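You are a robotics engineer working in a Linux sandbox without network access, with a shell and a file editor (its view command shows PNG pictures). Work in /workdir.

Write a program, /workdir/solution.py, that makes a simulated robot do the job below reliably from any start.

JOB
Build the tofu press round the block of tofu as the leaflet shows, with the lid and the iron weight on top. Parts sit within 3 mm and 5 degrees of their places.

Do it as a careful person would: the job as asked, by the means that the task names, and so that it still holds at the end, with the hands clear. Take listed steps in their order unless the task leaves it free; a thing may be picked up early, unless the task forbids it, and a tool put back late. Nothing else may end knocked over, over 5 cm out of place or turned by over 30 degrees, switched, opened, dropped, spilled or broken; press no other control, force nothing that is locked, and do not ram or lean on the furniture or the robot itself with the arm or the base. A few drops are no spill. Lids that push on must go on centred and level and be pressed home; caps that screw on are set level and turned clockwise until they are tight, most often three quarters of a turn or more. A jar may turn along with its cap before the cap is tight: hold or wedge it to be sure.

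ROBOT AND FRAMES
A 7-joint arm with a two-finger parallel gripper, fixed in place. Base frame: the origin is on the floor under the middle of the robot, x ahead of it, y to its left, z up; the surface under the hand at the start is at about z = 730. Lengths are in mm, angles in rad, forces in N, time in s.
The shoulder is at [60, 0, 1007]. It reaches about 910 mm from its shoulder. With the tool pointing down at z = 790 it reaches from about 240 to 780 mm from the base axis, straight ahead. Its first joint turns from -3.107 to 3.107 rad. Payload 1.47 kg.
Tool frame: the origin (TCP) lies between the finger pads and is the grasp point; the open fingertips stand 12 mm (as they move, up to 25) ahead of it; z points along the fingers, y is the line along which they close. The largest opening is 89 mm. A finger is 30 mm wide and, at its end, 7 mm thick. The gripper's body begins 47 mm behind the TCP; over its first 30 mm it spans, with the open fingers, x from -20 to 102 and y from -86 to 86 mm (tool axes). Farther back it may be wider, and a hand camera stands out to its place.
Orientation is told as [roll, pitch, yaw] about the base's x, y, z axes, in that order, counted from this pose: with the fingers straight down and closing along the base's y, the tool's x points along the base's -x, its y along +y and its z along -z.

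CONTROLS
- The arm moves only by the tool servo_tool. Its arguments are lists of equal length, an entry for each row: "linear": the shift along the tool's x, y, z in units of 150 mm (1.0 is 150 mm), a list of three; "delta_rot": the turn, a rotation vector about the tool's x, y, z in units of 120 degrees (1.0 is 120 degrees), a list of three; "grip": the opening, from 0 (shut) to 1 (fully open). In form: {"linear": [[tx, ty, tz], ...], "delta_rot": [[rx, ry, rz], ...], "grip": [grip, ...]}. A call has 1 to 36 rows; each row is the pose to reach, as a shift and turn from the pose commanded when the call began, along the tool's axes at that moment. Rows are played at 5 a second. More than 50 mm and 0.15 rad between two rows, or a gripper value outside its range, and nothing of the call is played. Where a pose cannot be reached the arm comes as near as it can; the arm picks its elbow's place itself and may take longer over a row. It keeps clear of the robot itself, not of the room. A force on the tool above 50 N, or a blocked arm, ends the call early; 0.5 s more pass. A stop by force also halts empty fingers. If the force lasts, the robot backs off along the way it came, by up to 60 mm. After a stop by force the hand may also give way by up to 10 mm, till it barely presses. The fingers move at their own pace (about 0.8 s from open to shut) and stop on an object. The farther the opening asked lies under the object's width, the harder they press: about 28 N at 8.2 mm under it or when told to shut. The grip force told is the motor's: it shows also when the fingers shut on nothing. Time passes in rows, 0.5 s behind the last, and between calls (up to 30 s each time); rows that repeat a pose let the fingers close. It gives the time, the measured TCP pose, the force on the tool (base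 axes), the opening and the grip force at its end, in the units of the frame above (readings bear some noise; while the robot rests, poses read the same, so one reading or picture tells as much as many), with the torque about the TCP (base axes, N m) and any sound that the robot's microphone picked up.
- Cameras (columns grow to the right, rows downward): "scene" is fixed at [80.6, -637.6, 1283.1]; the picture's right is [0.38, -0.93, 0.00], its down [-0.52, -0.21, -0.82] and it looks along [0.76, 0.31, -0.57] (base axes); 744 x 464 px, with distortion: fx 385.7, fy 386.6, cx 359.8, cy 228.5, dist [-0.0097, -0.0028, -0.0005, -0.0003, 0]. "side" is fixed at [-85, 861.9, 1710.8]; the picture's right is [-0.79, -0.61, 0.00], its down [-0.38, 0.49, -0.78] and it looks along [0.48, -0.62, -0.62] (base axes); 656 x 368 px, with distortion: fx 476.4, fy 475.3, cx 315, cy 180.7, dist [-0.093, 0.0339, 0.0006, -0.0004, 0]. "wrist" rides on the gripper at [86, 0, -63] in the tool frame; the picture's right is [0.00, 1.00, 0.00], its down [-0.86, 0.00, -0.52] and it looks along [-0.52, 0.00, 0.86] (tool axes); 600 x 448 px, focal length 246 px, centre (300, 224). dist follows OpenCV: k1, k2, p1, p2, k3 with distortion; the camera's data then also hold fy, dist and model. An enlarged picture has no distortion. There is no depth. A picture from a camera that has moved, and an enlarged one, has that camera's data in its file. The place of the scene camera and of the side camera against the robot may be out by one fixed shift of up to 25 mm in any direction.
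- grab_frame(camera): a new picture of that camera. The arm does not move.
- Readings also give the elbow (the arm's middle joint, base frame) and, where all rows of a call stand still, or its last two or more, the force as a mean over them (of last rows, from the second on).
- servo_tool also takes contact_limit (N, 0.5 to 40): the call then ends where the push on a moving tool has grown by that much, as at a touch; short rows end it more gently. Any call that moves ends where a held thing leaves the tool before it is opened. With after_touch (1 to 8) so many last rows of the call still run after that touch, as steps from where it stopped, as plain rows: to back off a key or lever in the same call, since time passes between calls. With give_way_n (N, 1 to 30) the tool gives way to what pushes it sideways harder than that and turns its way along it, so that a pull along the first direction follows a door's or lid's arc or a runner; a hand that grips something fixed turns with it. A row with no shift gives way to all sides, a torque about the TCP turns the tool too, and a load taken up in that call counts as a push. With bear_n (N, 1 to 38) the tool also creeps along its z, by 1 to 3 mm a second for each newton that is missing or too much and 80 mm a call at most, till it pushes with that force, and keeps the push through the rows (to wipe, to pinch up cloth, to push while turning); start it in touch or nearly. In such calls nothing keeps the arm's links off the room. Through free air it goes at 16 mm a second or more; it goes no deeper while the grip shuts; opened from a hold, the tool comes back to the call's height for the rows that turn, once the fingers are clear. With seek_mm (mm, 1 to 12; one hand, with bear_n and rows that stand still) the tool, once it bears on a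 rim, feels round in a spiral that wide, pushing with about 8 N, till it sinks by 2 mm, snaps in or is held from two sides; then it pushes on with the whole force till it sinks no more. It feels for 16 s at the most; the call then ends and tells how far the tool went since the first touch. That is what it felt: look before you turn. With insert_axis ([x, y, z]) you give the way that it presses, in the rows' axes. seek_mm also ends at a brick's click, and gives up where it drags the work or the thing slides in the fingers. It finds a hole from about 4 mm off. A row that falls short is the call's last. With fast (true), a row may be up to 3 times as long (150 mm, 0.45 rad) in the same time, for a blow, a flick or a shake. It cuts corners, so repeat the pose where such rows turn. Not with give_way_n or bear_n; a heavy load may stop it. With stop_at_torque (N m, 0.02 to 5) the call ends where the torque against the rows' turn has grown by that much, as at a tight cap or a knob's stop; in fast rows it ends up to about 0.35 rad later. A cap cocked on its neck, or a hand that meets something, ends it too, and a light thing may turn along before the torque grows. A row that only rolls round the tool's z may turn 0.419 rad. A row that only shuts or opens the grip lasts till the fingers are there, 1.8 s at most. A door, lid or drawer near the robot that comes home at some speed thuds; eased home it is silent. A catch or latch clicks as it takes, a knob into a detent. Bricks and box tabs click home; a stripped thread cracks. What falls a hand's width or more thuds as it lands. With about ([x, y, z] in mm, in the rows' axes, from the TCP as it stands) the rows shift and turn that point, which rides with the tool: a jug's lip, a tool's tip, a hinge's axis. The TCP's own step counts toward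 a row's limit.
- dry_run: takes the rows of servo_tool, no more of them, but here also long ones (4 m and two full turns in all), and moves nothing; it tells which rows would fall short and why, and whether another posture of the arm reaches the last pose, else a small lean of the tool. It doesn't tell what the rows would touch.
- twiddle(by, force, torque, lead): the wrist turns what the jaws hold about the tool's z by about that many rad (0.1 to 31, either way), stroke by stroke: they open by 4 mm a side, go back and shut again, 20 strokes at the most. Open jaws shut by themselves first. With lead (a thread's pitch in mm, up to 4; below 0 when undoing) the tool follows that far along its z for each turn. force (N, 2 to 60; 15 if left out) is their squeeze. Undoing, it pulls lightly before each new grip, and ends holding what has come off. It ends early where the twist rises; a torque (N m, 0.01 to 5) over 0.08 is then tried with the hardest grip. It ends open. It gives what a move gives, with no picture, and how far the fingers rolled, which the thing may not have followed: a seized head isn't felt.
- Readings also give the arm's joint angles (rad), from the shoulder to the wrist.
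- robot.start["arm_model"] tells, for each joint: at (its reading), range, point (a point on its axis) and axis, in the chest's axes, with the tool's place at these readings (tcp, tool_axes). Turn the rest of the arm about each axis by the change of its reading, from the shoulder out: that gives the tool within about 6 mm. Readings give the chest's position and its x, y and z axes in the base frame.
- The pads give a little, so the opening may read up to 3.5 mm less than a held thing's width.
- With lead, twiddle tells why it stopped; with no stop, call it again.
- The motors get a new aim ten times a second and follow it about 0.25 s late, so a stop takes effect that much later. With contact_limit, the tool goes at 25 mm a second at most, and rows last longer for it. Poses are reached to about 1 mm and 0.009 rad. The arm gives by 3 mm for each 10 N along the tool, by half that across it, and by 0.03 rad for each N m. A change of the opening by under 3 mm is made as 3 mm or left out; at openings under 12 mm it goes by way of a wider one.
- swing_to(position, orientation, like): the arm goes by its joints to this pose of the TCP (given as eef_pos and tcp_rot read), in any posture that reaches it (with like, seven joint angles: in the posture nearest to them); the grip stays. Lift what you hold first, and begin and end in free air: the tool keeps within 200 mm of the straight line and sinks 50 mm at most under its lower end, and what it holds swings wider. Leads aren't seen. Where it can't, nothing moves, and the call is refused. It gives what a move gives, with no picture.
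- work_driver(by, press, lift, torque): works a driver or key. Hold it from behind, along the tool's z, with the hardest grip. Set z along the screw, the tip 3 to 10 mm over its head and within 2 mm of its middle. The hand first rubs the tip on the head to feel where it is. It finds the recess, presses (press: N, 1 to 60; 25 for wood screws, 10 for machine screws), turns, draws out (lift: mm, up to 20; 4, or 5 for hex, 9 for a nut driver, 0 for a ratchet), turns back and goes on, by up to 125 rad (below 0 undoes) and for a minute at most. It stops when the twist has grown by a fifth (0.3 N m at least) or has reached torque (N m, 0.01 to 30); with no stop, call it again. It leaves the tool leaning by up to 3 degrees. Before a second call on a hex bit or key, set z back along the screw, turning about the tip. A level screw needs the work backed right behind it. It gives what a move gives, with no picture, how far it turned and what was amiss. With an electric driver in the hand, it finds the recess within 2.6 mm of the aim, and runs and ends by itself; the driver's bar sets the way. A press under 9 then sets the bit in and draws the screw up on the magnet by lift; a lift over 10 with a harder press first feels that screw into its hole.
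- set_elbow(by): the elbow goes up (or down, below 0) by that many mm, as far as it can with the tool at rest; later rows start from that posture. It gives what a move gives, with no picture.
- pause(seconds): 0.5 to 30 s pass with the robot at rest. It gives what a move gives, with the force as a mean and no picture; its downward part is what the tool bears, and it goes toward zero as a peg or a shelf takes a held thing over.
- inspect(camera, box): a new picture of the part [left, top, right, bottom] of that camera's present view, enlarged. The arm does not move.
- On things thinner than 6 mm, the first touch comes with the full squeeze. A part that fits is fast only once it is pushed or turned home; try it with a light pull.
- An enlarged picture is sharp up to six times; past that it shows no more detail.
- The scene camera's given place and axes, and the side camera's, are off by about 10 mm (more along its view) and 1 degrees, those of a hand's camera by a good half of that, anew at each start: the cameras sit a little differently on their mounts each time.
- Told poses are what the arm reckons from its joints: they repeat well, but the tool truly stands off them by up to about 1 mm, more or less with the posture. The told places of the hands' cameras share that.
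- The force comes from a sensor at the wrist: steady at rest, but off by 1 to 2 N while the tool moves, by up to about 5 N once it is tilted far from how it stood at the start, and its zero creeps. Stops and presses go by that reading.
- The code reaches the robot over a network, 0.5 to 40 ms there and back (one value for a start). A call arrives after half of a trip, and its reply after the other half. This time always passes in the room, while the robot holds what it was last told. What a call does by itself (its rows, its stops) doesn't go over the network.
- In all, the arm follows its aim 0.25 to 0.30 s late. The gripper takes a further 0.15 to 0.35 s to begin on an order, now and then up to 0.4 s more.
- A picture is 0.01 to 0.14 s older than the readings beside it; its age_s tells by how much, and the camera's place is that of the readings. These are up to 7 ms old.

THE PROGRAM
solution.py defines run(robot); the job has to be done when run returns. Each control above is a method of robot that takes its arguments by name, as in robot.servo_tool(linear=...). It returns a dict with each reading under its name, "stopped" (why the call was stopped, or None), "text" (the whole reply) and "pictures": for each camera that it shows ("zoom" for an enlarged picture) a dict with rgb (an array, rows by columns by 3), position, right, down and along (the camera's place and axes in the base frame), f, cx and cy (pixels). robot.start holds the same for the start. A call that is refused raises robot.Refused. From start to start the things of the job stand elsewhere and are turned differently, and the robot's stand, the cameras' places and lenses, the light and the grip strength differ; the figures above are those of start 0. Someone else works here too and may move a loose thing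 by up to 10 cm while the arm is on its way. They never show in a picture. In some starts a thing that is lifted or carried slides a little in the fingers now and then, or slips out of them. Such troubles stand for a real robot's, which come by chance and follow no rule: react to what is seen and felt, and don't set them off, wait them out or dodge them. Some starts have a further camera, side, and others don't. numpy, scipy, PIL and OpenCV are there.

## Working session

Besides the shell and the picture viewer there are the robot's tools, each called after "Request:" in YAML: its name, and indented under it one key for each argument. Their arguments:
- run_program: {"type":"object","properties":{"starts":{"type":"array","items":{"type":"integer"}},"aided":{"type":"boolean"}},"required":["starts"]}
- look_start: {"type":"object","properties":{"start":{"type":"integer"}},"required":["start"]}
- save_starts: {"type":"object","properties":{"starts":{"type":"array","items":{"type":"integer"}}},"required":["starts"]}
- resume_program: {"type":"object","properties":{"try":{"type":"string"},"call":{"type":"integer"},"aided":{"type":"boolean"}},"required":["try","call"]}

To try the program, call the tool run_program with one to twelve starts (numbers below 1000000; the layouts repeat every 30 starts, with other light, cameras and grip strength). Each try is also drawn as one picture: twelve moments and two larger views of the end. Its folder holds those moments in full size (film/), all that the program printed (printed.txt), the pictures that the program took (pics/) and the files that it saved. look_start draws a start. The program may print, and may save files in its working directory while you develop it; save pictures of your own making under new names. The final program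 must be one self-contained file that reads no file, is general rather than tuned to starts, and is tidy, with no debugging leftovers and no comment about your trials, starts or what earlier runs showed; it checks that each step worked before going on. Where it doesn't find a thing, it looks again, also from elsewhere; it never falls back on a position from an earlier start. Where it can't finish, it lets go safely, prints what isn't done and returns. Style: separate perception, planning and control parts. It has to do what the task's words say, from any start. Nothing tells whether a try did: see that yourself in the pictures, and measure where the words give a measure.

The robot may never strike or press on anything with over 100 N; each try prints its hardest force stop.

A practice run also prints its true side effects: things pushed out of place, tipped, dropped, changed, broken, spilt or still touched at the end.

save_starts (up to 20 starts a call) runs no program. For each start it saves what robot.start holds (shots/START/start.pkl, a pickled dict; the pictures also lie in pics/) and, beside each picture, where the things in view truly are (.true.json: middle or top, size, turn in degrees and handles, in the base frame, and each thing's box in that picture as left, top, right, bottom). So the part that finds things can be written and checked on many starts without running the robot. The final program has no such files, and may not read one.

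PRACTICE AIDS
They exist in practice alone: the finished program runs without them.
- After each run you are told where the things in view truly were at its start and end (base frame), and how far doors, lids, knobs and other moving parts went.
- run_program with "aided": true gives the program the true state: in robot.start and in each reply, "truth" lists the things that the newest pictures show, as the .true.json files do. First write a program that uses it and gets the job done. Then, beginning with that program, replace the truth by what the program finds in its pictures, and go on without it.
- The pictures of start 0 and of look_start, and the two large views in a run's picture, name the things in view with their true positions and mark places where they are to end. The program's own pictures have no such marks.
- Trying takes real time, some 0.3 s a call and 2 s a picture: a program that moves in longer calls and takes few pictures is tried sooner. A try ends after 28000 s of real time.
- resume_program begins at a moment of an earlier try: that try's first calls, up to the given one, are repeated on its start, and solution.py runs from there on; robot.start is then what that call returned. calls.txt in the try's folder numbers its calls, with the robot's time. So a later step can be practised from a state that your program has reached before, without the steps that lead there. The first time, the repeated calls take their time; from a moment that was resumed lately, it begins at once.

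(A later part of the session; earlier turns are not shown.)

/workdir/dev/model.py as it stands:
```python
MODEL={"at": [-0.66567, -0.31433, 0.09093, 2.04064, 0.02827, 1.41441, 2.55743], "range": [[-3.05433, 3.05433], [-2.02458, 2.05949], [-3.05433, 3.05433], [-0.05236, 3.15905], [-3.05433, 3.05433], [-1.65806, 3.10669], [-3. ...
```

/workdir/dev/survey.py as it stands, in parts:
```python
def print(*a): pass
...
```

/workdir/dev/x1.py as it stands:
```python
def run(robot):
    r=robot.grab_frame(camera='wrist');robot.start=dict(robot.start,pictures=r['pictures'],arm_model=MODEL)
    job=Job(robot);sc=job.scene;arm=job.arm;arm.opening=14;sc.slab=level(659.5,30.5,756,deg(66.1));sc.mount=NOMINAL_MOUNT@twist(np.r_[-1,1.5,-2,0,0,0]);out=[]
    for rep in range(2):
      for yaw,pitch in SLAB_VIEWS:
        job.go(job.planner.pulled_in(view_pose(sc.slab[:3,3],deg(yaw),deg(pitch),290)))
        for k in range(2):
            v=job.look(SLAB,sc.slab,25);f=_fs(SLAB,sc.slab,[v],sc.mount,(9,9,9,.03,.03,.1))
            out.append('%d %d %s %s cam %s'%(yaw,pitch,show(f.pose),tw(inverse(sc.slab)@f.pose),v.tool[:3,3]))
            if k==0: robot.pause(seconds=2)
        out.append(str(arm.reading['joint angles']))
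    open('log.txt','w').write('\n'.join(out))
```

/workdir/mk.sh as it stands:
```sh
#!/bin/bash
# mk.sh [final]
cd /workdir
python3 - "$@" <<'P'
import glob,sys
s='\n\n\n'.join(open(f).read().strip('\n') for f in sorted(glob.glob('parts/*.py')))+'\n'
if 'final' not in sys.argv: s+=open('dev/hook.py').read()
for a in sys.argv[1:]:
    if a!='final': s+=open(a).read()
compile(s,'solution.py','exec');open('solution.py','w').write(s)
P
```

Request:
resume_program:
  try: "015_start0"
  call: 14

```text
start 0: the program crashed; ended at 31 s after 2 calls; force stops 0; side effects: none; picture: runs/017_start0/film.png
truly, at the start (base frame, mm): grooved stone slab middle [660.0, 30.0, 743.0], turned 66.0 degrees; firm tofu block middle [387.0, 31.0, 754.0], turned -17.0 degrees; long mould board middle [658.0, 294.0, 777.0], turned -121.0 degrees; short mould board middle [569.0, 347.0, 773.0], turned -121.0 degrees; long mould board middle [703.0, 268.0, 777.0], turned -121.0 degrees; short mould board middle [613.0, 320.0, 773.0], turned -121.0 degrees; pressing lid middle [682.0, -251.0, 765.0], turned -84.0 degrees; iron ring weight middle [601.0, -315.0, 745.0], turned 179.0 degrees; blue tofu plate middle [555.0, -190.0, 734.0], turned -90.0 degrees
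truly, at the end (base frame, mm): grooved stone slab middle [660.0, 30.0, 743.0], turned 66.0 degrees; firm tofu block middle [387.0, 31.0, 754.0], turned -17.0 degrees; long mould board middle [658.0, 294.0, 777.0], turned -121.0 degrees; short mould board middle [569.0, 347.0, 773.0], turned -121.0 degrees; long mould board middle [703.0, 268.0, 777.0], turned -121.0 degrees; short mould board middle [613.0, 320.0, 773.0], turned -121.0 degrees; pressing lid middle [682.0, -251.0, 765.0], turned -84.0 degrees; iron ring weight middle [601.0, -315.0, 745.0], turned 179.0 degrees; blue tofu plate middle [555.0, -190.0, 734.0], turned -90.0 degrees; leaflet middle [926.0, -17.0, 863.0], turned -90.0 degrees; board holder middle [636.0, 307.0, 740.0], turned -121.0 degrees
Traceback (most recent call last):
  File "solution.py", line 1378, in run
    job.go(job.planner.pulled_in(view_pose(sc.slab[:3,3],deg(yaw),deg(pitch),290)))
    ~~~~~~^^^^^^^^^^^^^^^^^^^^^^^^^^^^^^^^^^^^^^^^^^^^^^^^^^^^^^^^^^^^^^^^^^^^^^^^^
  File "solution.py", line 1165, in go
    self.follow(self.planner.route(self.arm.aim, target, self.arm.opening, self.held))
    ~~~~~~~~~~~^^^^^^^^^^^^^^^^^^^^^^^^^^^^^^^^^^^^^^^^^^^^^^^^^^^^^^^^^^^^^^^^^^^^^^^
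  File "solution.py", line 1160, in follow
    stopped = self.moved(self.arm.follow(path, **options))
                         ~~~~~~~~~~~~~~~^^^^^^^^^^^^^^^^^
  File "solution.py", line 1098, in follow
    stopped = self.play(poses[:count], **options)
  File "solution.py", line 1362, in _p
    r=_play(self,poses,*a,**k);_LOG[-1]+=' err '+tw(inverse(poses[-1])@self.pose);return r
                               ~~~~^^^^
IndexError: list index out of range
```

```bash
cd /workdir && cat runs/017_start0/log.txt
```

```text
cat: runs/017_start0/log.txt: No such file or directory
```

```bash
cd /workdir && sed -i 's/^def run(robot):/def run(robot):\n    L("")/' dev/x1.py && ./mk.sh dev/model.py dev/x1.py
```

```text
(no output)
```

Request:
resume_program:
  try: "015_start0"
  call: 14

```text
start 0: the program ran to its end; ended at 81 s after 34 calls; force stops 0; side effects: none; picture: runs/018_start0/film.png
truly, at the start (base frame, mm): grooved stone slab middle [660.0, 30.0, 743.0], turned 66.0 degrees; firm tofu block middle [387.0, 31.0, 754.0], turned -17.0 degrees; long mould board middle [658.0, 294.0, 777.0], turned -121.0 degrees; short mould board middle [569.0, 347.0, 773.0], turned -121.0 degrees; long mould board middle [703.0, 268.0, 777.0], turned -121.0 degrees; short mould board middle [613.0, 320.0, 773.0], turned -121.0 degrees; pressing lid middle [682.0, -251.0, 765.0], turned -84.0 degrees; iron ring weight middle [601.0, -315.0, 745.0], turned 179.0 degrees; blue tofu plate middle [555.0, -190.0, 734.0], turned -90.0 degrees
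truly, at the end (base frame, mm): grooved stone slab middle [660.0, 30.0, 743.0], turned 66.0 degrees; firm tofu block middle [387.0, 31.0, 754.0], turned -17.0 degrees; long mould board middle [658.0, 294.0, 777.0], turned -121.0 degrees; short mould board middle [569.0, 347.0, 773.0], turned -121.0 degrees; long mould board middle [703.0, 268.0, 777.0], turned -121.0 degrees; short mould board middle [613.0, 320.0, 773.0], turned -121.0 degrees; pressing lid middle [682.0, -251.0, 765.0], turned -84.0 degrees; iron ring weight middle [601.0, -315.0, 745.0], turned 179.0 degrees; blue tofu plate middle [555.0, -190.0, 734.0], turned -90.0 degrees; leaflet middle [926.0, -17.0, 863.0], turned -90.0 degrees; board holder middle [636.0, 307.0, 740.0], turned -121.0 degrees
```

```bash
cd /workdir && cat runs/018_start0/log.txt
```

```text
90 -25 [659.36 31.71 756.08] yaw 66.17 tilt 0.13 (1.05 0.62 0.08 | 0.07 -0.11 0.07) cam [660.5  -58.48 951.8 ]
90 -25 [658.79 30.84 755.49] yaw 66.14 tilt 0.18 (0.02 0.78 -0.51 | 0.16 -0.08 0.04) cam [660.32 -58.41 951.57]
[-0.326, 0.559, 0.099, 1.354, 0.382, 1.361, 1.222]
180 0 [659.00 30.16 755.85] yaw 66.49 tilt 0.39 (-0.51 0.32 -0.15 | 0.24 0.30 0.39) cam [657.37  30.85 971.29]
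180 0 [659.30 29.79 755.39] yaw 66.15 tilt 0.30 (-0.73 -0.11 -0.61 | 0.06 0.30 0.05) cam [657.03  30.82 970.93]
[-0.155, 0.454, 0.271, 1.44, -0.126, 1.265, 0.124]
270 -25 [660.00 30.63 755.03] yaw 66.09 tilt 0.27 (0.32 -0.41 -0.97 | -0.25 0.10 -0.01) cam [658.76 120.45 951.08]
270 -25 [660.15 30.62 755.03] yaw 66.11 tilt 0.25 (0.37 -0.55 -0.97 | -0.22 0.12 0.01) cam [658.77 120.36 951.09]
[0.073, 0.668, 0.44, 1.218, -0.658, 1.536, -1.014]
270 30 [660.21 30.03 754.98] yaw 66.02 tilt 0.18 (-0.14 -0.84 -1.02 | 0.07 -0.17 -0.08) cam [659.45 -78.87 940.3 ]
270 30 [660.33 30.59 755.21] yaw 66.06 tilt 0.21 (0.42 -0.72 -0.79 | 0.04 -0.21 -0.04) cam [659.43 -78.87 940.39]
[-0.745, 0.693, 0.641, 1.337, 0.122, 1.333, -1.81]
90 -25 [658.73 31.25 755.25] yaw 66.07 tilt 0.23 (0.38 1.01 -0.75 | 0.21 -0.07 -0.03) cam [659.64 -59.08 952.19]
90 -25 [658.76 30.98 755.35] yaw 66.14 tilt 0.21 (0.14 0.87 -0.65 | 0.20 -0.07 0.04) cam [660.08 -58.28 951.9 ]
[-0.354, 0.553, 0.136, 1.365, 0.361, 1.349, 1.234]
180 0 [658.17 30.23 753.33] yaw 66.04 tilt 0.55 (-0.79 1.11 -2.67 | 0.28 0.47 -0.07) cam [657.01  31.54 970.4 ]
180 0 [659.27 29.98 755.29] yaw 66.12 tilt 0.27 (-0.57 0.00 -0.71 | 0.07 0.27 0.02) cam [657.3   31.26 970.98]
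[-0.183, 0.457, 0.307, 1.44, -0.14, 1.269, 0.136]
270 -25 [660.02 31.05 755.61] yaw 66.13 tilt 0.23 (0.71 -0.25 -0.39 | -0.21 0.10 0.03) cam [659.45 119.5  951.88]
270 -25 [660.38 30.42 755.42] yaw 66.13 tilt 0.29 (0.29 -0.84 -0.58 | -0.26 0.12 0.03) cam [659.59 119.51 951.75]
[0.052, 0.674, 0.469, 1.218, -0.674, 1.539, -1.012]
270 30 [660.49 30.50 754.85] yaw 66.04 tilt 0.22 (0.40 -0.90 -1.15 | 0.09 -0.20 -0.06) cam [659.46 -79.46 940.71]
270 30 [660.41 30.77 755.33] yaw 66.06 tilt 0.21 (0.62 -0.72 -0.67 | 0.05 -0.20 -0.04) cam [659.38 -79.23 940.99]
[-0.771, 0.702, 0.677, 1.34, 0.103, 1.328, -1.799]
```

```bash
cd /workdir && cat > solution.py <<'E'
def run(robot):
    def p(r): print(r['time_s'],r['eef_pos'][2],r['width'],r['grasp_force'],r['ft_force'],(r['stopped'] or '')[:50])
    W=47.45
    def t(): print([(t['centre'],t['tilt']) for t in robot.grab_frame(camera='wrist')['truth'] if 'firm' in t['name']])
    for i in range(3): p(robot.pause(seconds=.5))
    t()
    for i in range(7):
        p(robot.servo_tool(linear=[[0,0,-i*4/150] for i in range(1,3)],delta_rot=[[0,0,0]]*2,grip=[W/88.8]*2));t()
E
```

```text
(no output)
```

Request:
resume_program:
  try: "015_start1"
  call: 32
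  aided: true

```text
start 1: the program ran to its end; ended at 84 s after 18 calls; force stops 0; side effects: press tofu is still touched; picture: runs/019_start1/film.png
truly, at the start (base frame, mm): grooved stone slab middle [467.0, 138.0, 743.0], turned -108.0 degrees; firm tofu block middle [441.0, -81.0, 762.0], turned 147.0 degrees; long mould board middle [535.0, 436.0, 777.0], turned -61.0 degrees; short mould board middle [443.0, 386.0, 773.0], turned -61.0 degrees; long mould board middle [580.0, 461.0, 777.0], turned -61.0 degrees; short mould board middle [489.0, 411.0, 773.0], turned -61.0 degrees; pressing lid middle [751.0, -153.0, 765.0], turned 135.0 degrees; iron ring weight middle [657.0, 183.0, 745.0], turned -49.0 degrees; blue tofu plate middle [498.0, -111.0, 734.0], turned -87.0 degrees
truly, at the end (base frame, mm): grooved stone slab middle [467.0, 138.0, 743.0], turned -108.0 degrees; firm tofu block middle [431.0, -80.0, 800.0], turned 147.0 degrees; long mould board middle [535.0, 436.0, 777.0], turned -61.0 degrees; short mould board middle [443.0, 386.0, 773.0], turned -61.0 degrees; long mould board middle [580.0, 461.0, 777.0], turned -61.0 degrees; short mould board middle [489.0, 411.0, 773.0], turned -61.0 degrees; pressing lid middle [751.0, -153.0, 765.0], turned 135.0 degrees; iron ring weight middle [657.0, 183.0, 745.0], turned -49.0 degrees; blue tofu plate middle [499.0, -111.0, 734.0], turned -87.0 degrees
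73.1 772.4 47.9 0.2 [0.0, -0.5, -0.3] 
74.2 772.3 49.0 0.1 [0.0, -0.5, 0.0] 
75.2 772.6 46.9 13.6 [0.0, 0.1, 0.0] 
[([440.0, -81.0, 762.0], 8)]
76.7 778.1 49.0 2.4 [0.0, -0.5, 0.0] stopped in row 2: the held thing left the tool; th
[([438.0, -80.0, 762.0], 8)]
78.4 786.8 54.7 1.4 [-0.3, -0.3, 0.0] 
[([437.0, -79.0, 762.0], 8)]
79.5 793.8 47.9 2.4 [-0.5, -0.4, -2.5] 
[([435.0, -79.0, 769.0], 8)]
80.5 802.1 47.9 3.0 [-0.2, -0.3, -3.1] 
[([434.0, -79.0, 777.0], 8)]
81.5 810.6 47.9 2.6 [-0.2, -0.2, -3.5] 
[([433.0, -79.0, 785.0], 8)]
82.5 817.7 47.9 2.9 [0.1, -0.3, -3.0] 
[([432.0, -79.0, 792.0], 8)]
83.5 825.8 47.9 2.9 [-0.3, -0.3, -3.3] 
[([431.0, -80.0, 800.0], 8)]
```

```bash
cd /workdir && for r in 015_start2 015_start4; do ./lg $r '> take tofu' 22 | grep '#' | cut -c1-150; done; cat > solution.py <<'E'
def run(robot):
    def p(r): print(r['time_s'],r['eef_pos'][2],r['width'],r['grasp_force'],r['ft_force'],(r['stopped'] or '')[:50])
    W=47
    p(robot.servo_tool(linear=[[0,0,0]]*2,delta_rot=[[0,0,0]]*2,grip=[60/88.8]*2))
    p(robot.servo_tool(linear=[[0,0,0]]*2,delta_rot=[[0,0,0]]*2,grip=[W/88.8]*2))
    for i in range(6): p(robot.pause(seconds=.5))
    for i in range(3):
        p(robot.servo_tool(linear=[[0,0,-i*4/150] for i in range(1,3)],delta_rot=[[0,0,0]]*2,grip=[W/88.8]*2))
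E
```

```text
   #24 r27  t60.7 pos [ 413.4 -109.   895.7] F [-0.4  0.2  0.2] w 88.8 gf 0.1   err (-0.03 0.05 -0.06 | -0.00 0.10 0.17)
   #26 r5  t62.3 pos [ 409.2 -110.6  823.3] F [0.1 0.  0.2] w 88.8 gf 0.0   err (-0.15 -0.23 -0.24 | -0.08 -0.00 0.03)
   #28 r13 cl6 t65.5 pos [ 409.9 -112.7  772.3] F [-0.1 -0.1  0.1] w 88.8 gf 0.1   err (-0.18 0.08 0.55 | 0.06 0.17 -0.17)
   #29 r2  t67.2 pos [ 410.2 -112.5  772.7] F [-0.1  0.9  2.1] w 52.0 gf 2.9   err (-0.18 -0.30 0.01 | 0.05 0.13 -0.13)
   #30 r2  t68.6 pos [ 410.1 -112.6  772.9] F [-0.2  0.2  0.8] w 48.8 gf 4.9   err (-0.14 -0.16 -0.19 | 0.05 0.13 -0.13)
   #31 r10  t71.1 pos [ 409.7 -112.8  883.7] F [ 0.   0.2 -3.1] w 48.4 gf 4.0   err (-0.13 0.28 -0.46 | 0.05 0.13 -0.13)
   #33 r10  t73.8 pos [513.4  75.7 827.9] F [ 0.   0.  -2.9] w 48.4 gf 4.4   err (-0.27 -0.40 0.16 | 0.31 -0.16 -0.14)
   #34 r9 cl4.0 t76.1 pos [513.6  74.7 803.1] F [ 0.   0.3 -3. ] w 48.4 gf 4.6   err (0.36 0.40 -0.04 | -0.20 -0.04 -0.03)
   #37 r19 cl2.0 t80.5 pos [513.9  74.8 790.5] F [ 0.2  0.2 -2.6] w 48.4 gf 4.6 TOUCH19  err (0.51 -0.20 -2.07 | -0.16 0.09 -0.02)
   #38 r2  t81.8 pos [513.9  74.8 790.5] F [0.  0.1 0.2] w 68.4 gf 0.1   err (0.00 0.00 0.00 | 0.00 0.00 0.00)
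   #39 r6  t83.5 pos [513.7  74.4 860.9] F [-0.1  0.3 -0.1] w 68.4 gf 0.1   err (0.00 0.45 -0.40 | 0.11 -0.00 -0.00)
   #24 r22  t59.9 pos [377.5 -43.1 884. ] F [-0.4  0.2  0.2] w 88.4 gf 0.1   err (0.59 -0.19 0.05 | 0.29 -0.06 0.10)
   #26 r5  t61.4 pos [376.2 -42.9 813.6] F [0.  0.2 0.1] w 88.4 gf 0.1   err (-0.15 -0.24 0.27 | -0.07 0.13 -0.24)
   #28 r13 cl6 t64.6 pos [376.6 -43.9 763.7] F [-0.2  0.2  0.1] w 88.4 gf 0.0   err (0.47 0.42 -0.11 | -0.15 0.22 -0.26)
   #29 r2  t66.3 pos [376.1 -43.5 764.1] F [-0.8  0.5  3. ] w 51.7 gf 2.8   err (-0.28 0.22 -0.48 | 0.00 -0.12 0.21)
   #30 r2  t67.4 pos [376.1 -43.5 764.1] F [-0.9  0.4  3.9] w 49.1 gf 5.1   err (-0.28 0.22 -0.48 | 0.00 -0.12 0.21)
   #31 r10  t70.0 pos [375.9 -43.5 882.9] F [-0.2  0.1 -3.4] w 49.1 gf 3.7   err (-0.46 0.32 0.38 | 0.00 -0.12 0.21)
   #33 r22  t75.0 pos [579.9  89.9 827.4] F [-0.4  0.1 -3.1] w 49.1 gf 4.6   err (-0.18 0.27 0.97 | 0.04 0.32 0.13)
   #34 r9 cl4.0 t77.3 pos [579.7  89.6 803.2] F [ 0.   0.  -3.1] w 49.1 gf 4.2   err (-0.49 0.07 0.17 | -0.07 0.32 0.25)
   #37 r18 cl2.0 t81.9 pos [579.3  90.  790.2] F [-0.1  0.4 -2.6] w 49.1 gf 3.9 TOUCH18  err (0.21 -0.48 -1.09 | -0.05 0.24 0.18)
   #38 r2  t83.2 pos [579.3  90.  790.2] F [-0.2  0.3  0. ] w 68.0 gf 0.0   err (0.00 0.00 0.00 | 0.00 0.00 0.00)
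   #39 r6  t84.9 pos [580.1  90.  860.3] F [-0.1  0.1  0.2] w 68.0 gf 0.0   err (0.00 0.80 -0.10 | 0.23 -0.29 -0.11)
```

Request:
resume_program:
  try: "015_start1"
  call: 28

```text
start 1: the program ran to its end; ended at 78 s after 11 calls; force stops 0; side effects: press tofu is still touched; picture: runs/020_start1/film.png
truly, at the start (base frame, mm): grooved stone slab middle [467.0, 138.0, 743.0], turned -108.0 degrees; firm tofu block middle [441.0, -81.0, 762.0], turned 147.0 degrees; long mould board middle [535.0, 436.0, 777.0], turned -61.0 degrees; short mould board middle [443.0, 386.0, 773.0], turned -61.0 degrees; long mould board middle [580.0, 461.0, 777.0], turned -61.0 degrees; short mould board middle [489.0, 411.0, 773.0], turned -61.0 degrees; pressing lid middle [751.0, -153.0, 765.0], turned 135.0 degrees; iron ring weight middle [657.0, 183.0, 745.0], turned -49.0 degrees; blue tofu plate middle [498.0, -111.0, 734.0], turned -87.0 degrees
truly, at the end (base frame, mm): grooved stone slab middle [467.0, 138.0, 743.0], turned -108.0 degrees; firm tofu block middle [438.0, -81.0, 785.0], turned 147.0 degrees; long mould board middle [535.0, 436.0, 777.0], turned -61.0 degrees; short mould board middle [443.0, 386.0, 773.0], turned -61.0 degrees; long mould board middle [580.0, 461.0, 777.0], turned -61.0 degrees; short mould board middle [489.0, 411.0, 773.0], turned -61.0 degrees; pressing lid middle [751.0, -153.0, 765.0], turned 135.0 degrees; iron ring weight middle [657.0, 183.0, 745.0], turned -49.0 degrees; blue tofu plate middle [499.0, -111.0, 734.0], turned -87.0 degrees
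67.1 772.7 59.8 0.0 [0.1, -0.2, 0.1] 
69.2 773.3 48.3 6.7 [-2.3, -1.0, 3.7] 
70.2 773.3 48.3 6.3 [-2.0, -1.1, 3.7] 
71.3 773.3 48.3 6.8 [-2.2, -1.0, 3.7] 
72.3 773.3 48.3 6.2 [-2.1, -1.0, 3.7] 
73.3 773.3 48.3 6.2 [-2.0, -0.6, 3.3] 
74.3 773.3 48.3 6.2 [-1.9, -0.4, 3.3] 
75.4 773.3 48.3 5.9 [-1.9, -0.6, 3.4] 
76.3 779.4 47.9 5.3 [-0.1, -0.3, -3.0] 
77.3 788.1 47.9 4.9 [-0.7, -0.2, -3.1] 
78.2 795.9 47.9 5.4 [0.0, -0.3, -3.1]
```

```bash
cd /workdir && cat > solution.py <<'E'
def run(robot):
    out=[]
    def g(o,y=0,n=2): return robot.servo_tool(linear=[[0,y/150,0]]*n,delta_rot=[[0,0,0]]*n,grip=[o/88.8]*n)
    for name,pre,W in(('C',60,47.5),('B',88,47.5),('D',60,50.5),('A',88,50.5)):
        for y in(1.5,-1.5,0,0,2.5,-2.5):
            t0=g(pre,y)['time_s'];r=g(W);s='%s y%.1f dt %.1f %s'%(name,y,r['time_s']-t0,'STOP' if r['stopped'] else '')
            for i in range(3):
                s+=' | %.1f %.1f'%(r['width'],r['grasp_force']);r=robot.pause(seconds=.5)
            out.append(s+str(r['ft_force']));g(64)
    open('log.txt','w').write('\n'.join(out))
E
```

```text
(no output)
```

Request:
resume_program:
  try: "015_start1"
  call: 28

```text
start 1: the program ran to its end; ended at 248 s after 144 calls; force stops 0; side effects: none; picture: runs/021_start1/film.png
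truly, at the start (base frame, mm): grooved stone slab middle [467.0, 138.0, 743.0], turned -108.0 degrees; firm tofu block middle [441.0, -81.0, 762.0], turned 147.0 degrees; long mould board middle [535.0, 436.0, 777.0], turned -61.0 degrees; short mould board middle [443.0, 386.0, 773.0], turned -61.0 degrees; long mould board middle [580.0, 461.0, 777.0], turned -61.0 degrees; short mould board middle [489.0, 411.0, 773.0], turned -61.0 degrees; pressing lid middle [751.0, -153.0, 765.0], turned 135.0 degrees; iron ring weight middle [657.0, 183.0, 745.0], turned -49.0 degrees; blue tofu plate middle [498.0, -111.0, 734.0], turned -87.0 degrees
truly, at the end (base frame, mm): grooved stone slab middle [467.0, 138.0, 743.0], turned -108.0 degrees; firm tofu block middle [438.0, -79.0, 762.0], turned 147.0 degrees; long mould board middle [535.0, 436.0, 777.0], turned -61.0 degrees; short mould board middle [443.0, 386.0, 773.0], turned -61.0 degrees; long mould board middle [580.0, 461.0, 777.0], turned -61.0 degrees; short mould board middle [489.0, 411.0, 773.0], turned -61.0 degrees; pressing lid middle [751.0, -153.0, 765.0], turned 135.0 degrees; iron ring weight middle [657.0, 183.0, 745.0], turned -49.0 degrees; blue tofu plate middle [502.0, -109.0, 734.0], turned -87.0 degrees
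```

```bash
cd /workdir && cat runs/021_start1/log.txt
```

```text
C y1.5 dt 1.4  | 44.9 19.4 | 47.9 4.8 | 50.3 6.7[-0.1, -0.6, 0.5]
C y-1.5 dt 2.4 STOP | 45.9 16.9 | 48.3 7.4 | 49.3 3.0[-0.5, -0.2, 0.3]
C y0.0 dt 1.5  | 48.3 3.2 | 48.3 3.1 | 48.3 3.2[-0.5, -0.6, 0.9]
C y0.0 dt 1.4  | 48.3 2.8 | 49.0 2.7 | 49.0 2.9[-0.4, -0.5, 1.2]
C y2.5 dt 1.4  | 46.2 5.4 | 46.2 5.4 | 46.2 5.3[-0.4, 0.5, 1.6]
C y-2.5 dt 1.4  | 49.0 3.0 | 49.0 3.5 | 49.0 3.5[-0.9, -1.2, 1.6]
B y1.5 dt 2.7 STOP | 47.9 6.7 | 50.3 6.5 | 56.4 0.2[0.4, 0.0, 0.1]
B y-1.5 dt 2.6 STOP | 42.8 13.2 | 45.2 19.1 | 47.9 5.7[-0.6, -0.8, 0.1]
B y0.0 dt 2.3 STOP | 49.3 2.5 | 56.8 0.8 | 47.6 3.5[-0.5, -0.1, 0.6]
B y0.0 dt 2.3 STOP | 54.7 1.7 | 48.3 3.1 | 48.3 3.1[-0.1, -0.8, 1.1]
B y2.5 dt 1.8  | 49.0 3.3 | 49.0 3.2 | 49.0 3.4[0.3, 0.6, 2.3]
B y-2.5 dt 2.0  | 49.0 3.4 | 49.0 4.0 | 49.0 3.4[-1.2, -1.3, 1.3]
D y1.5 dt 1.3  | 50.7 3.9 | 50.7 4.0 | 50.7 4.1[-2.4, 1.2, 3.5]
D y-1.5 dt 1.6  | 50.0 2.5 | 50.0 2.4 | 50.0 2.3[-0.9, -1.7, 0.5]
D y0.0 dt 1.6  | 50.3 1.7 | 50.3 1.8 | 50.3 1.7[-0.4, -0.3, 0.4]
D y0.0 dt 1.1  | 51.3 1.2 | 50.7 1.4 | 50.7 1.1[-0.6, -0.3, 0.3]
D y2.5 dt 1.9 STOP | 58.1 1.7 | 54.1 0.2 | 51.3 1.1[-0.8, 0.1, -0.7]
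D y-2.5 dt 1.3  | 51.3 2.1 | 51.3 1.5 | 51.3 2.1[-1.7, -1.8, 1.5]
A y1.5 dt 1.6  | 50.0 3.3 | 50.0 2.5 | 50.0 3.2[1.0, 1.0, 2.8]
A y-1.5 dt 2.2  | 50.3 2.0 | 50.3 2.2 | 50.3 2.1[-2.3, -0.5, 0.5]
A y0.0 dt 1.5  | 51.3 1.4 | 51.3 1.6 | 51.3 1.4[-0.6, -0.2, -0.1]
A y0.0 dt 2.2  | 50.0 1.4 | 50.0 1.8 | 50.0 1.8[-0.4, -0.2, 0.3]
A y2.5 dt 1.7  | 51.3 3.2 | 50.7 2.7 | 50.7 2.9[-1.1, -0.4, 1.9]
A y-2.5 dt 2.1  | 50.3 2.3 | 50.3 2.3 | 50.3 1.9[-2.8, -0.8, 0.8]
```

```bash
cd /workdir && ls -la . parts dev && cat mk.sh && wc -l parts/* && cat parts/10_geometry.py parts/20_models.py
```

```text
.:
total 56
drwxr-xr-x  8 agent agent 4096 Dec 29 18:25 .
drwxr-xr-x 22 root  root  4096 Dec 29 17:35 ..
drwxr-xr-x  2 agent agent 4096 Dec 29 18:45 dev
-rwxr-xr-x  1 agent agent  320 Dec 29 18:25 lg
-rwxr-xr-x  1 agent agent  352 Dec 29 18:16 mk.sh
-rw-r--r--  1 agent agent  711 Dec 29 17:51 mont.py
drwxr-xr-x  2 agent agent 4096 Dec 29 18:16 parts
drwxr-xr-x  2 agent agent 4096 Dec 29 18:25 pics
drwxr-xr-x 35 agent agent 4096 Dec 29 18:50 runs
drwxr-xr-x 22 agent agent 4096 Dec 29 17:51 shots
-rw-r--r--  1 agent agent  594 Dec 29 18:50 solution.py
-rw-r--r--  1 agent agent  591 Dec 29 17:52 st.py
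-rw-r--r--  1 agent agent  554 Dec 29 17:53 st2.py
drwxr-xr-x  3 agent agent 4096 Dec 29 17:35 start0

dev:
total 108
drwxr-xr-x 2 agent agent 4096 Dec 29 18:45 .
drwxr-xr-x 8 agent agent 4096 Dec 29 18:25 ..
-rw-r--r-- 1 agent agent 2613 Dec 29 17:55 base0.py
-rw-r--r-- 1 agent agent 1669 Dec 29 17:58 cal0.py
-rw-r--r-- 1 agent agent  440 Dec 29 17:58 cal9.pkl
-rw-r--r-- 1 agent agent  176 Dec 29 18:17 ed.py
-rw-r--r-- 1 agent agent 4141 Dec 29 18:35 hook.py
-rw-r--r-- 1 agent agent 2907 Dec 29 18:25 lib.py
-rw-r--r-- 1 agent agent  755 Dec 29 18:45 model.py
-rw-r--r-- 1 agent agent 2203 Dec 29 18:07 mounts.pkl
-rw-r--r-- 1 agent agent 1493 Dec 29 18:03 rec.py
-rw-r--r-- 1 agent agent  361 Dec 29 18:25 sf.py
-rw-r--r-- 1 agent agent  989 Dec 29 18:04 survey.py
-rw-r--r-- 1 agent agent 1322 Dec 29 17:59 t1.py
-rw-r--r-- 1 agent agent 1099 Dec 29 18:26 t10.py
-rw-r--r-- 1 agent agent 1857 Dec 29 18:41 t11.py
-rw-r--r-- 1 agent agent 1147 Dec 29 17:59 t2.py
-rw-r--r-- 1 agent agent 1665 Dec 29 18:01 t3.py
-rw-r--r-- 1 agent agent 1086 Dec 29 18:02 t4.py
-rw-r--r-- 1 agent agent 1713 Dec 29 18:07 t5.py
-rw-r--r-- 1 agent agent 1091 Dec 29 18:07 t6.py
-rw-r--r-- 1 agent agent 1270 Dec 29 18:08 t7.py
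-rw-r--r-- 1 agent agent 1586 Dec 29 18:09 t8.py
-rw-r--r-- 1 agent agent 1357 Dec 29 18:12 t9.py
-rw-r--r-- 1 agent agent  761 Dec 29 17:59 vis0.py
-rw-r--r-- 1 agent agent  814 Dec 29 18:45 x1.py

parts:
total 84
drwxr-xr-x 2 agent agent 4096 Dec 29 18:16 .
drwxr-xr-x 8 agent agent 4096 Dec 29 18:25 ..
-rw-r--r-- 1 agent agent 2093 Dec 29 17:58 10_geometry.py
-rw-r--r-- 1 agent agent 9224 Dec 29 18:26 20_models.py
-rw-r--r-- 1 agent agent 8650 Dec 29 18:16 30_fit.py
-rw-r--r-- 1 agent agent 5825 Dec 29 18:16 40_find.py
-rw-r--r-- 1 agent agent 8184 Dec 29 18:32 45_scene.py
-rw-r--r-- 1 agent agent 3832 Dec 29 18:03 50_kin.py
-rw-r--r-- 1 agent agent 8923 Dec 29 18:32 60_plan.py
-rw-r--r-- 1 agent agent 5062 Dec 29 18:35 70_arm.py
-rw-r--r-- 1 agent agent 7028 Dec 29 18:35 80_job.py
#!/bin/bash
# mk.sh [final]
cd /workdir
python3 - "$@" <<'P'
import glob,sys
s='\n\n\n'.join(open(f).read().strip('\n') for f in sorted(glob.glob('parts/*.py')))+'\n'
if 'final' not in sys.argv: s+=open('dev/hook.py').read()
for a in sys.argv[1:]:
    if a!='final': s+=open(a).read()
compile(s,'solution.py','exec');open('solution.py','w').write(s)
P
   94 parts/10_geometry.py
  195 parts/20_models.py
  170 parts/30_fit.py
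  109 parts/40_find.py
  169 parts/45_scene.py
   80 parts/50_kin.py
  187 parts/60_plan.py
  122 parts/70_arm.py
  179 parts/80_job.py
 1305 total
"""Builds the tofu press as its leaflet shows.

Order: tofu on the slab's mark, long boards into the grooves, short boards
across them, lid on the tofu, ring weight over the lid's peg.

Sections: geometry, part models, perception, planning, control, the job.
Lengths are in mm and angles in rad. A pose is a 4 x 4 matrix.
"""
import itertools

import cv2
import numpy as np
from scipy import ndimage
from scipy.spatial.transform import Rotation

# =============================================================================
# Geometry
# =============================================================================

X, Y, Z = np.eye(3)
TOOL_DOWN = np.diag([-1.0, 1.0, -1.0])
TABLE_Z = 730.0
deg = np.radians


def rotation(vector):
    return cv2.Rodrigues(np.asarray(vector, float))[0]


def rotvec(matrix):
    return Rotation.from_matrix(matrix[:3, :3]).as_rotvec()


def rigid(matrix=np.eye(3), place=(0, 0, 0)):
    pose = np.eye(4)
    pose[:3, :3] = matrix
    pose[:3, 3] = place
    return pose


def shift(x=0.0, y=0.0, z=0.0):
    return rigid(place=(x, y, z))


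def turn(axis, angle):
    return rigid(rotation(axis * angle))


def level(x, y, z, yaw):
    return rigid(rotation(Z * yaw), (x, y, z))


def twist(step):
    return rigid(rotation(step[3:]), step[:3])


def untwist(pose):
    return np.r_[pose[:3, 3], rotvec(pose)]


def inverse(pose):
    return rigid(pose[:3, :3].T, -pose[:3, :3].T @ pose[:3, 3])


def carry(pose, points):
    return np.asarray(points, float) @ pose[:3, :3].T + pose[:3, 3]


def unit(vectors):
    vectors = np.asarray(vectors, float)
    return vectors / np.maximum(np.linalg.norm(vectors, axis=-1, keepdims=True), 1e-9)


def dots(a, b):
    return np.sum(a * b, axis=-1)


def wrap(angle):
    return (angle + np.pi) % (2 * np.pi) - np.pi


def yaw_of(pose):
    return np.arctan2(pose[1, 0], pose[0, 0])


def tilt_of(pose):
    return np.arccos(np.clip(pose[2, 2], -1, 1))


def gap(a, b):
    """Distance and angle between two poses."""
    step = untwist(inverse(a) @ b)
    return np.linalg.norm(step[:3]), np.linalg.norm(step[3:])


# =============================================================================
# Part models: the edges that a camera can see, and the solids that hide them
# =============================================================================

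FULL_OPENING = 88.8
THICKNESS = 9.0
GROOVE_Y, GROOVE_DEPTH, SLOT_X = 36.5, 8.0, 62.5
SLAB_HEIGHT, TOFU_HEIGHT, LID_THICKNESS, RING_HEIGHT = 26.0, 48.0, 12.0, 30.0
PEG_RADIUS, PEG_HEIGHT, RING_RADIUS = 9.0, 58.0, 28.0
RACK_FLOOR = 8.0
NONE = np.zeros(3)
LEAFLET_UP = np.array([0, np.sin(deg(28)), np.cos(deg(28))])


class Shape:
    """A rigid part. Its origin is the middle of its top face, x is its long way.

    Each edge sample has a place, a tangent, the normals of the two faces that
    meet there, the direction of its brighter side, a rounding radius, a weight
    for when it is an outline and for when both faces show, and a tone: whether
    the part is brighter (1) or darker (-1) than what lies behind it.
    """

    def __init__(self, name, length, width, height, tone=0):
        self.name = name
        self.size = np.array([length, width, height], float)
        self.tone = tone
        self.samples = np.zeros((0, 19))
        self.solids = []

    def add(self, points, tangents, first, second, radius, bright, outline, crease):
        count = len(points)
        columns = [np.broadcast_to(c, (count, 3)) for c in (points, tangents, first, second, bright)]
        columns += [np.full((count, 1), c) for c in (radius, outline, crease, self.tone)]
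        self.samples = np.vstack([self.samples, np.hstack(columns)])

    def line(self, a, b, first, second, radius=0.0, bright=NONE, outline=1.0, crease=0.0, spacing=4.0):
        a, b = np.array(a, float), np.array(b, float)
        count = max(2, round(np.linalg.norm(b - a) / spacing))
        points = a + np.outer((np.arange(count) + 0.5) / count, b - a)
        self.add(points, unit(b - a), first, second, radius, bright, outline, crease)

    def mark(self, a, b, bright, weight=1.0, spacing=4.0):
        self.line(a, b, Z, Z, bright=bright, crease=weight, spacing=spacing)

    def rim(self, radius, z, face, outward=1, bright=0, outline=1.0, crease=0.0, spacing=3.0):
        angles = np.linspace(0, 2 * np.pi, round(2 * np.pi * radius / spacing), endpoint=False)
        radial = np.c_[np.cos(angles), np.sin(angles), 0 * angles]
        self.add(radial * radius + Z * z, np.cross(Z, radial), face, radial * outward,
                 0.0, radial * bright, outline, crease)

    def barrel(self, radius, low, high, weight=1.0):
        for sx, sy in itertools.product((-1, 1), repeat=2):
            self.line(Z * low, Z * high, X * sx, Y * sy, radius, outline=weight)

    def solid(self, low, high):
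        low, high = np.array(low, float), np.array(high, float)
        self.solids.append(((low + high) / 2, (high - low) / 2))

    def block(self, radius, crease=0.0, foot=1.0):
        """The twelve edges and the solid of the part's bounding box."""
        half, middle = self.size / 2, -Z * self.size[2] / 2
        axes = np.eye(3)
        for i, j, k in ((0, 1, 2), (1, 0, 2), (2, 0, 1)):
            for sj, sk in itertools.product((-1, 1), repeat=2):
                centre = middle + axes[j] * sj * (half[j] - radius) + axes[k] * sk * (half[k] - radius)
                run = axes[i] * (half[i] - radius - 1)
                at_foot = k == 2 and sk < 0
                self.line(centre - run, centre + run, axes[j] * sj, axes[k] * sk, radius,
                          outline=foot if at_foot else 1.0, crease=crease)
        self.solid(middle - half, middle + half)
        return self

    def boxes(self, pose, grow=0.0):
        return [(pose @ shift(*centre), half + grow) for centre, half in self.solids]


def make_slab():
    slab = Shape("slab", 210, 140, SLAB_HEIGHT).block(radius=2.0, foot=0.3)
    slab.samples[:, 16] *= 0.3
    for s in (-1, 1):
        for inner in (-1, 1):
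            slab.mark((-50, s * 26 + inner, 0), (50, s * 26 + inner, 0), -Y * inner)
            slab.mark((s * 53 + inner, -23, 0), (s * 53 + inner, 23, 0), -X * inner, spacing=2.5)
            wall = s * GROOVE_Y + inner * 4.8
            slab.mark((-83, wall, -1.2), (83, wall, -1.2), Y * inner, 0.5)
        for y in (-GROOVE_Y, GROOVE_Y):
            slab.mark((s * 85.3, y - 3.5, -1.2), (s * 85.3, y + 3.5, -1.2), X * s, 0.5, spacing=2.0)
    return slab


def make_board(name, length, height, slot_x, slots_up):
    board = Shape(name, length, THICKNESS, height, tone=1)
    end, face, bevel = length / 2, THICKNESS / 2, 2.0
    near, far = slot_x - 4.9, slot_x + 4.9
    out, mouth, back = (Z, 0.0, -height) if slots_up else (-Z, -height, 0.0)
    floor, throat = mouth - 35.0 * out[2], mouth - bevel * out[2]

    def across(x, z, first, second, crease):
        board.line((x, 1 - face, z), (x, face - 1, z), first, second, crease=crease, spacing=1.0)

    for s in (-1, 1):
        y = s * face
        for a, b in ((-end, -far - bevel), (bevel - near, near - bevel), (far + bevel, end)):
            board.line((a + 1, y, mouth), (b - 1, y, mouth), out, Y * s, crease=0.6 * slots_up)
        board.line((1 - end, y, back), (end - 1, y, back), -out, Y * s, crease=0.6 * (not slots_up))
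        across(s * end, 0, Z, X * s, 0.6)
        across(s * end, -height, -Z, X * s, 0.0)
        for e in (-1, 1):
            board.line((e * end, y, -1), (e * end, y, 1 - height), X * e, Y * s, crease=0.3)
        for x, side in ((s * near, s), (s * far, -s)):
            slope = unit(X * side + out)
            across(x - side * bevel, mouth, out, slope, 0.4)
            across(x, throat, slope, X * side, 0.6)
            for e in (-1, 1):
                board.line((x, e * face, throat), (x, e * face, floor + 2 * out[2]), X * side, Y * e, crease=0.3)
    for a, b in ((-end, -far), (-near, near), (far, end)):
        board.solid((a, -face, min(throat, back)), (b, face, max(throat, back)))
        board.solid((a + bevel * (a > -end), -face, -height), (b - bevel * (b < end), face, 0))
    board.solid((-end, -face, min(floor, back)), (end, face, max(floor, back)))
    return board


def make_tofu(width=56.0):
    return Shape("tofu", 110, width, TOFU_HEIGHT, tone=1).block(radius=3.0, foot=0.7)


def make_lid():
    lid = Shape("lid", 113, 61, LID_THICKNESS, tone=1).block(radius=1.5, crease=0.0, foot=0.5)
    lid.barrel(PEG_RADIUS, 3, PEG_HEIGHT - 4, 0.5)
    lid.rim(PEG_RADIUS, PEG_HEIGHT - 2.5, Z, outline=0.5, crease=0.3, spacing=2.0)
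    lid.rim(PEG_RADIUS - 2.5, PEG_HEIGHT, Z, outline=0.5, crease=0.3, spacing=2.0)
    lid.solid((-PEG_RADIUS + 1, -PEG_RADIUS + 1, 0), (PEG_RADIUS - 1, PEG_RADIUS - 1, PEG_HEIGHT - 2.5))
    return lid


def make_ring():
    ring = Shape("ring weight", 2 * RING_RADIUS, 2 * RING_RADIUS, RING_HEIGHT, tone=-1)
    ring.rim(RING_RADIUS, -1.0, Z, crease=0.3)
    ring.rim(RING_RADIUS, 1.0 - RING_HEIGHT, -Z, outline=0.4)
    ring.barrel(RING_RADIUS, 2 - RING_HEIGHT, -2, 0.6)
    ring.rim(12.0, 0.0, Z, outward=-1, bright=1, outline=0.3, crease=0.3)
    ring.solid((-20, -20, -RING_HEIGHT), (20, 20, 0))
    return ring


def make_leaflet():
    """A sheet that leans back; its origin is the middle of its lower edge."""
    leaflet = Shape("leaflet", 420, 193, 0, tone=1)
    leaflet.line((-208, 0, 2), (208, 0, 2), Z, Z, bright=Y, crease=1.0, spacing=8.0)
    for s in (-1, 1):
        foot = np.array([s * 210, 0, 2])
        leaflet.line(foot, foot + 200 * LEAFLET_UP, Z, Z, bright=-X * s, crease=1.0, spacing=8.0)
    return leaflet


def joined(name, size, members):
    """One shape out of several (shape, pose) pairs that stand about square to each other."""
    whole = Shape(name, *size)
    for shape, pose in members:
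        samples = shape.samples.copy()
        samples[:, :15] = (samples[:, :15].reshape(-1, 5, 3) @ pose[:3, :3].T).reshape(-1, 15)
        samples[:, :3] += pose[:3, 3]
        whole.samples = np.vstack([whole.samples, samples])
        whole.solids += [(carry(pose, centre), np.abs(np.round(pose[:3, :3])) @ half) for centre, half in shape.solids]
    return whole


SLAB = make_slab()
TOFU = make_tofu()
LONG = make_board("long board", 170, 78, SLOT_X, slots_up=True)
SHORT = make_board("short board", 122, 70, GROOVE_Y, slots_up=False)
LID = make_lid()
RING = make_ring()
RACK = Shape("rack", 180, 200, 20, tone=1).block(radius=0.5, foot=0.5)
RACK_PLACES = [(board, shift(0, y, RACK_FLOOR + board.size[2] - RACK.size[2]))
               for board, y in ((SHORT, -78), (SHORT, -26), (LONG, 26), (LONG, 78))]
FULL_RACK = joined("rack", RACK.size, [(RACK, np.eye(4))] + RACK_PLACES)
LEAFLET = make_leaflet()


def fingertip(opening):
    """How far the fingertips stand ahead of the TCP: they swing on 55 mm links."""
    return np.sqrt(55.0 ** 2 - (35.5 - (FULL_OPENING - opening) / 2) ** 2) - 30.0


def finger_boxes(tool, opening, grow=0.0):
    tip, boxes = fingertip(opening), []
    for s in (-1, 1):
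        for near, far, thick in ((tip, tip - 14, 7.0), (tip - 14, tip - 42, 14.0), (tip - 42, tip - 90, 34.0)):
            centre = (0, s * (opening + thick) / 2, (near + far) / 2)
            boxes.append((tool @ shift(*centre), np.array([15, thick / 2, (near - far) / 2]) + grow))
    return boxes
```

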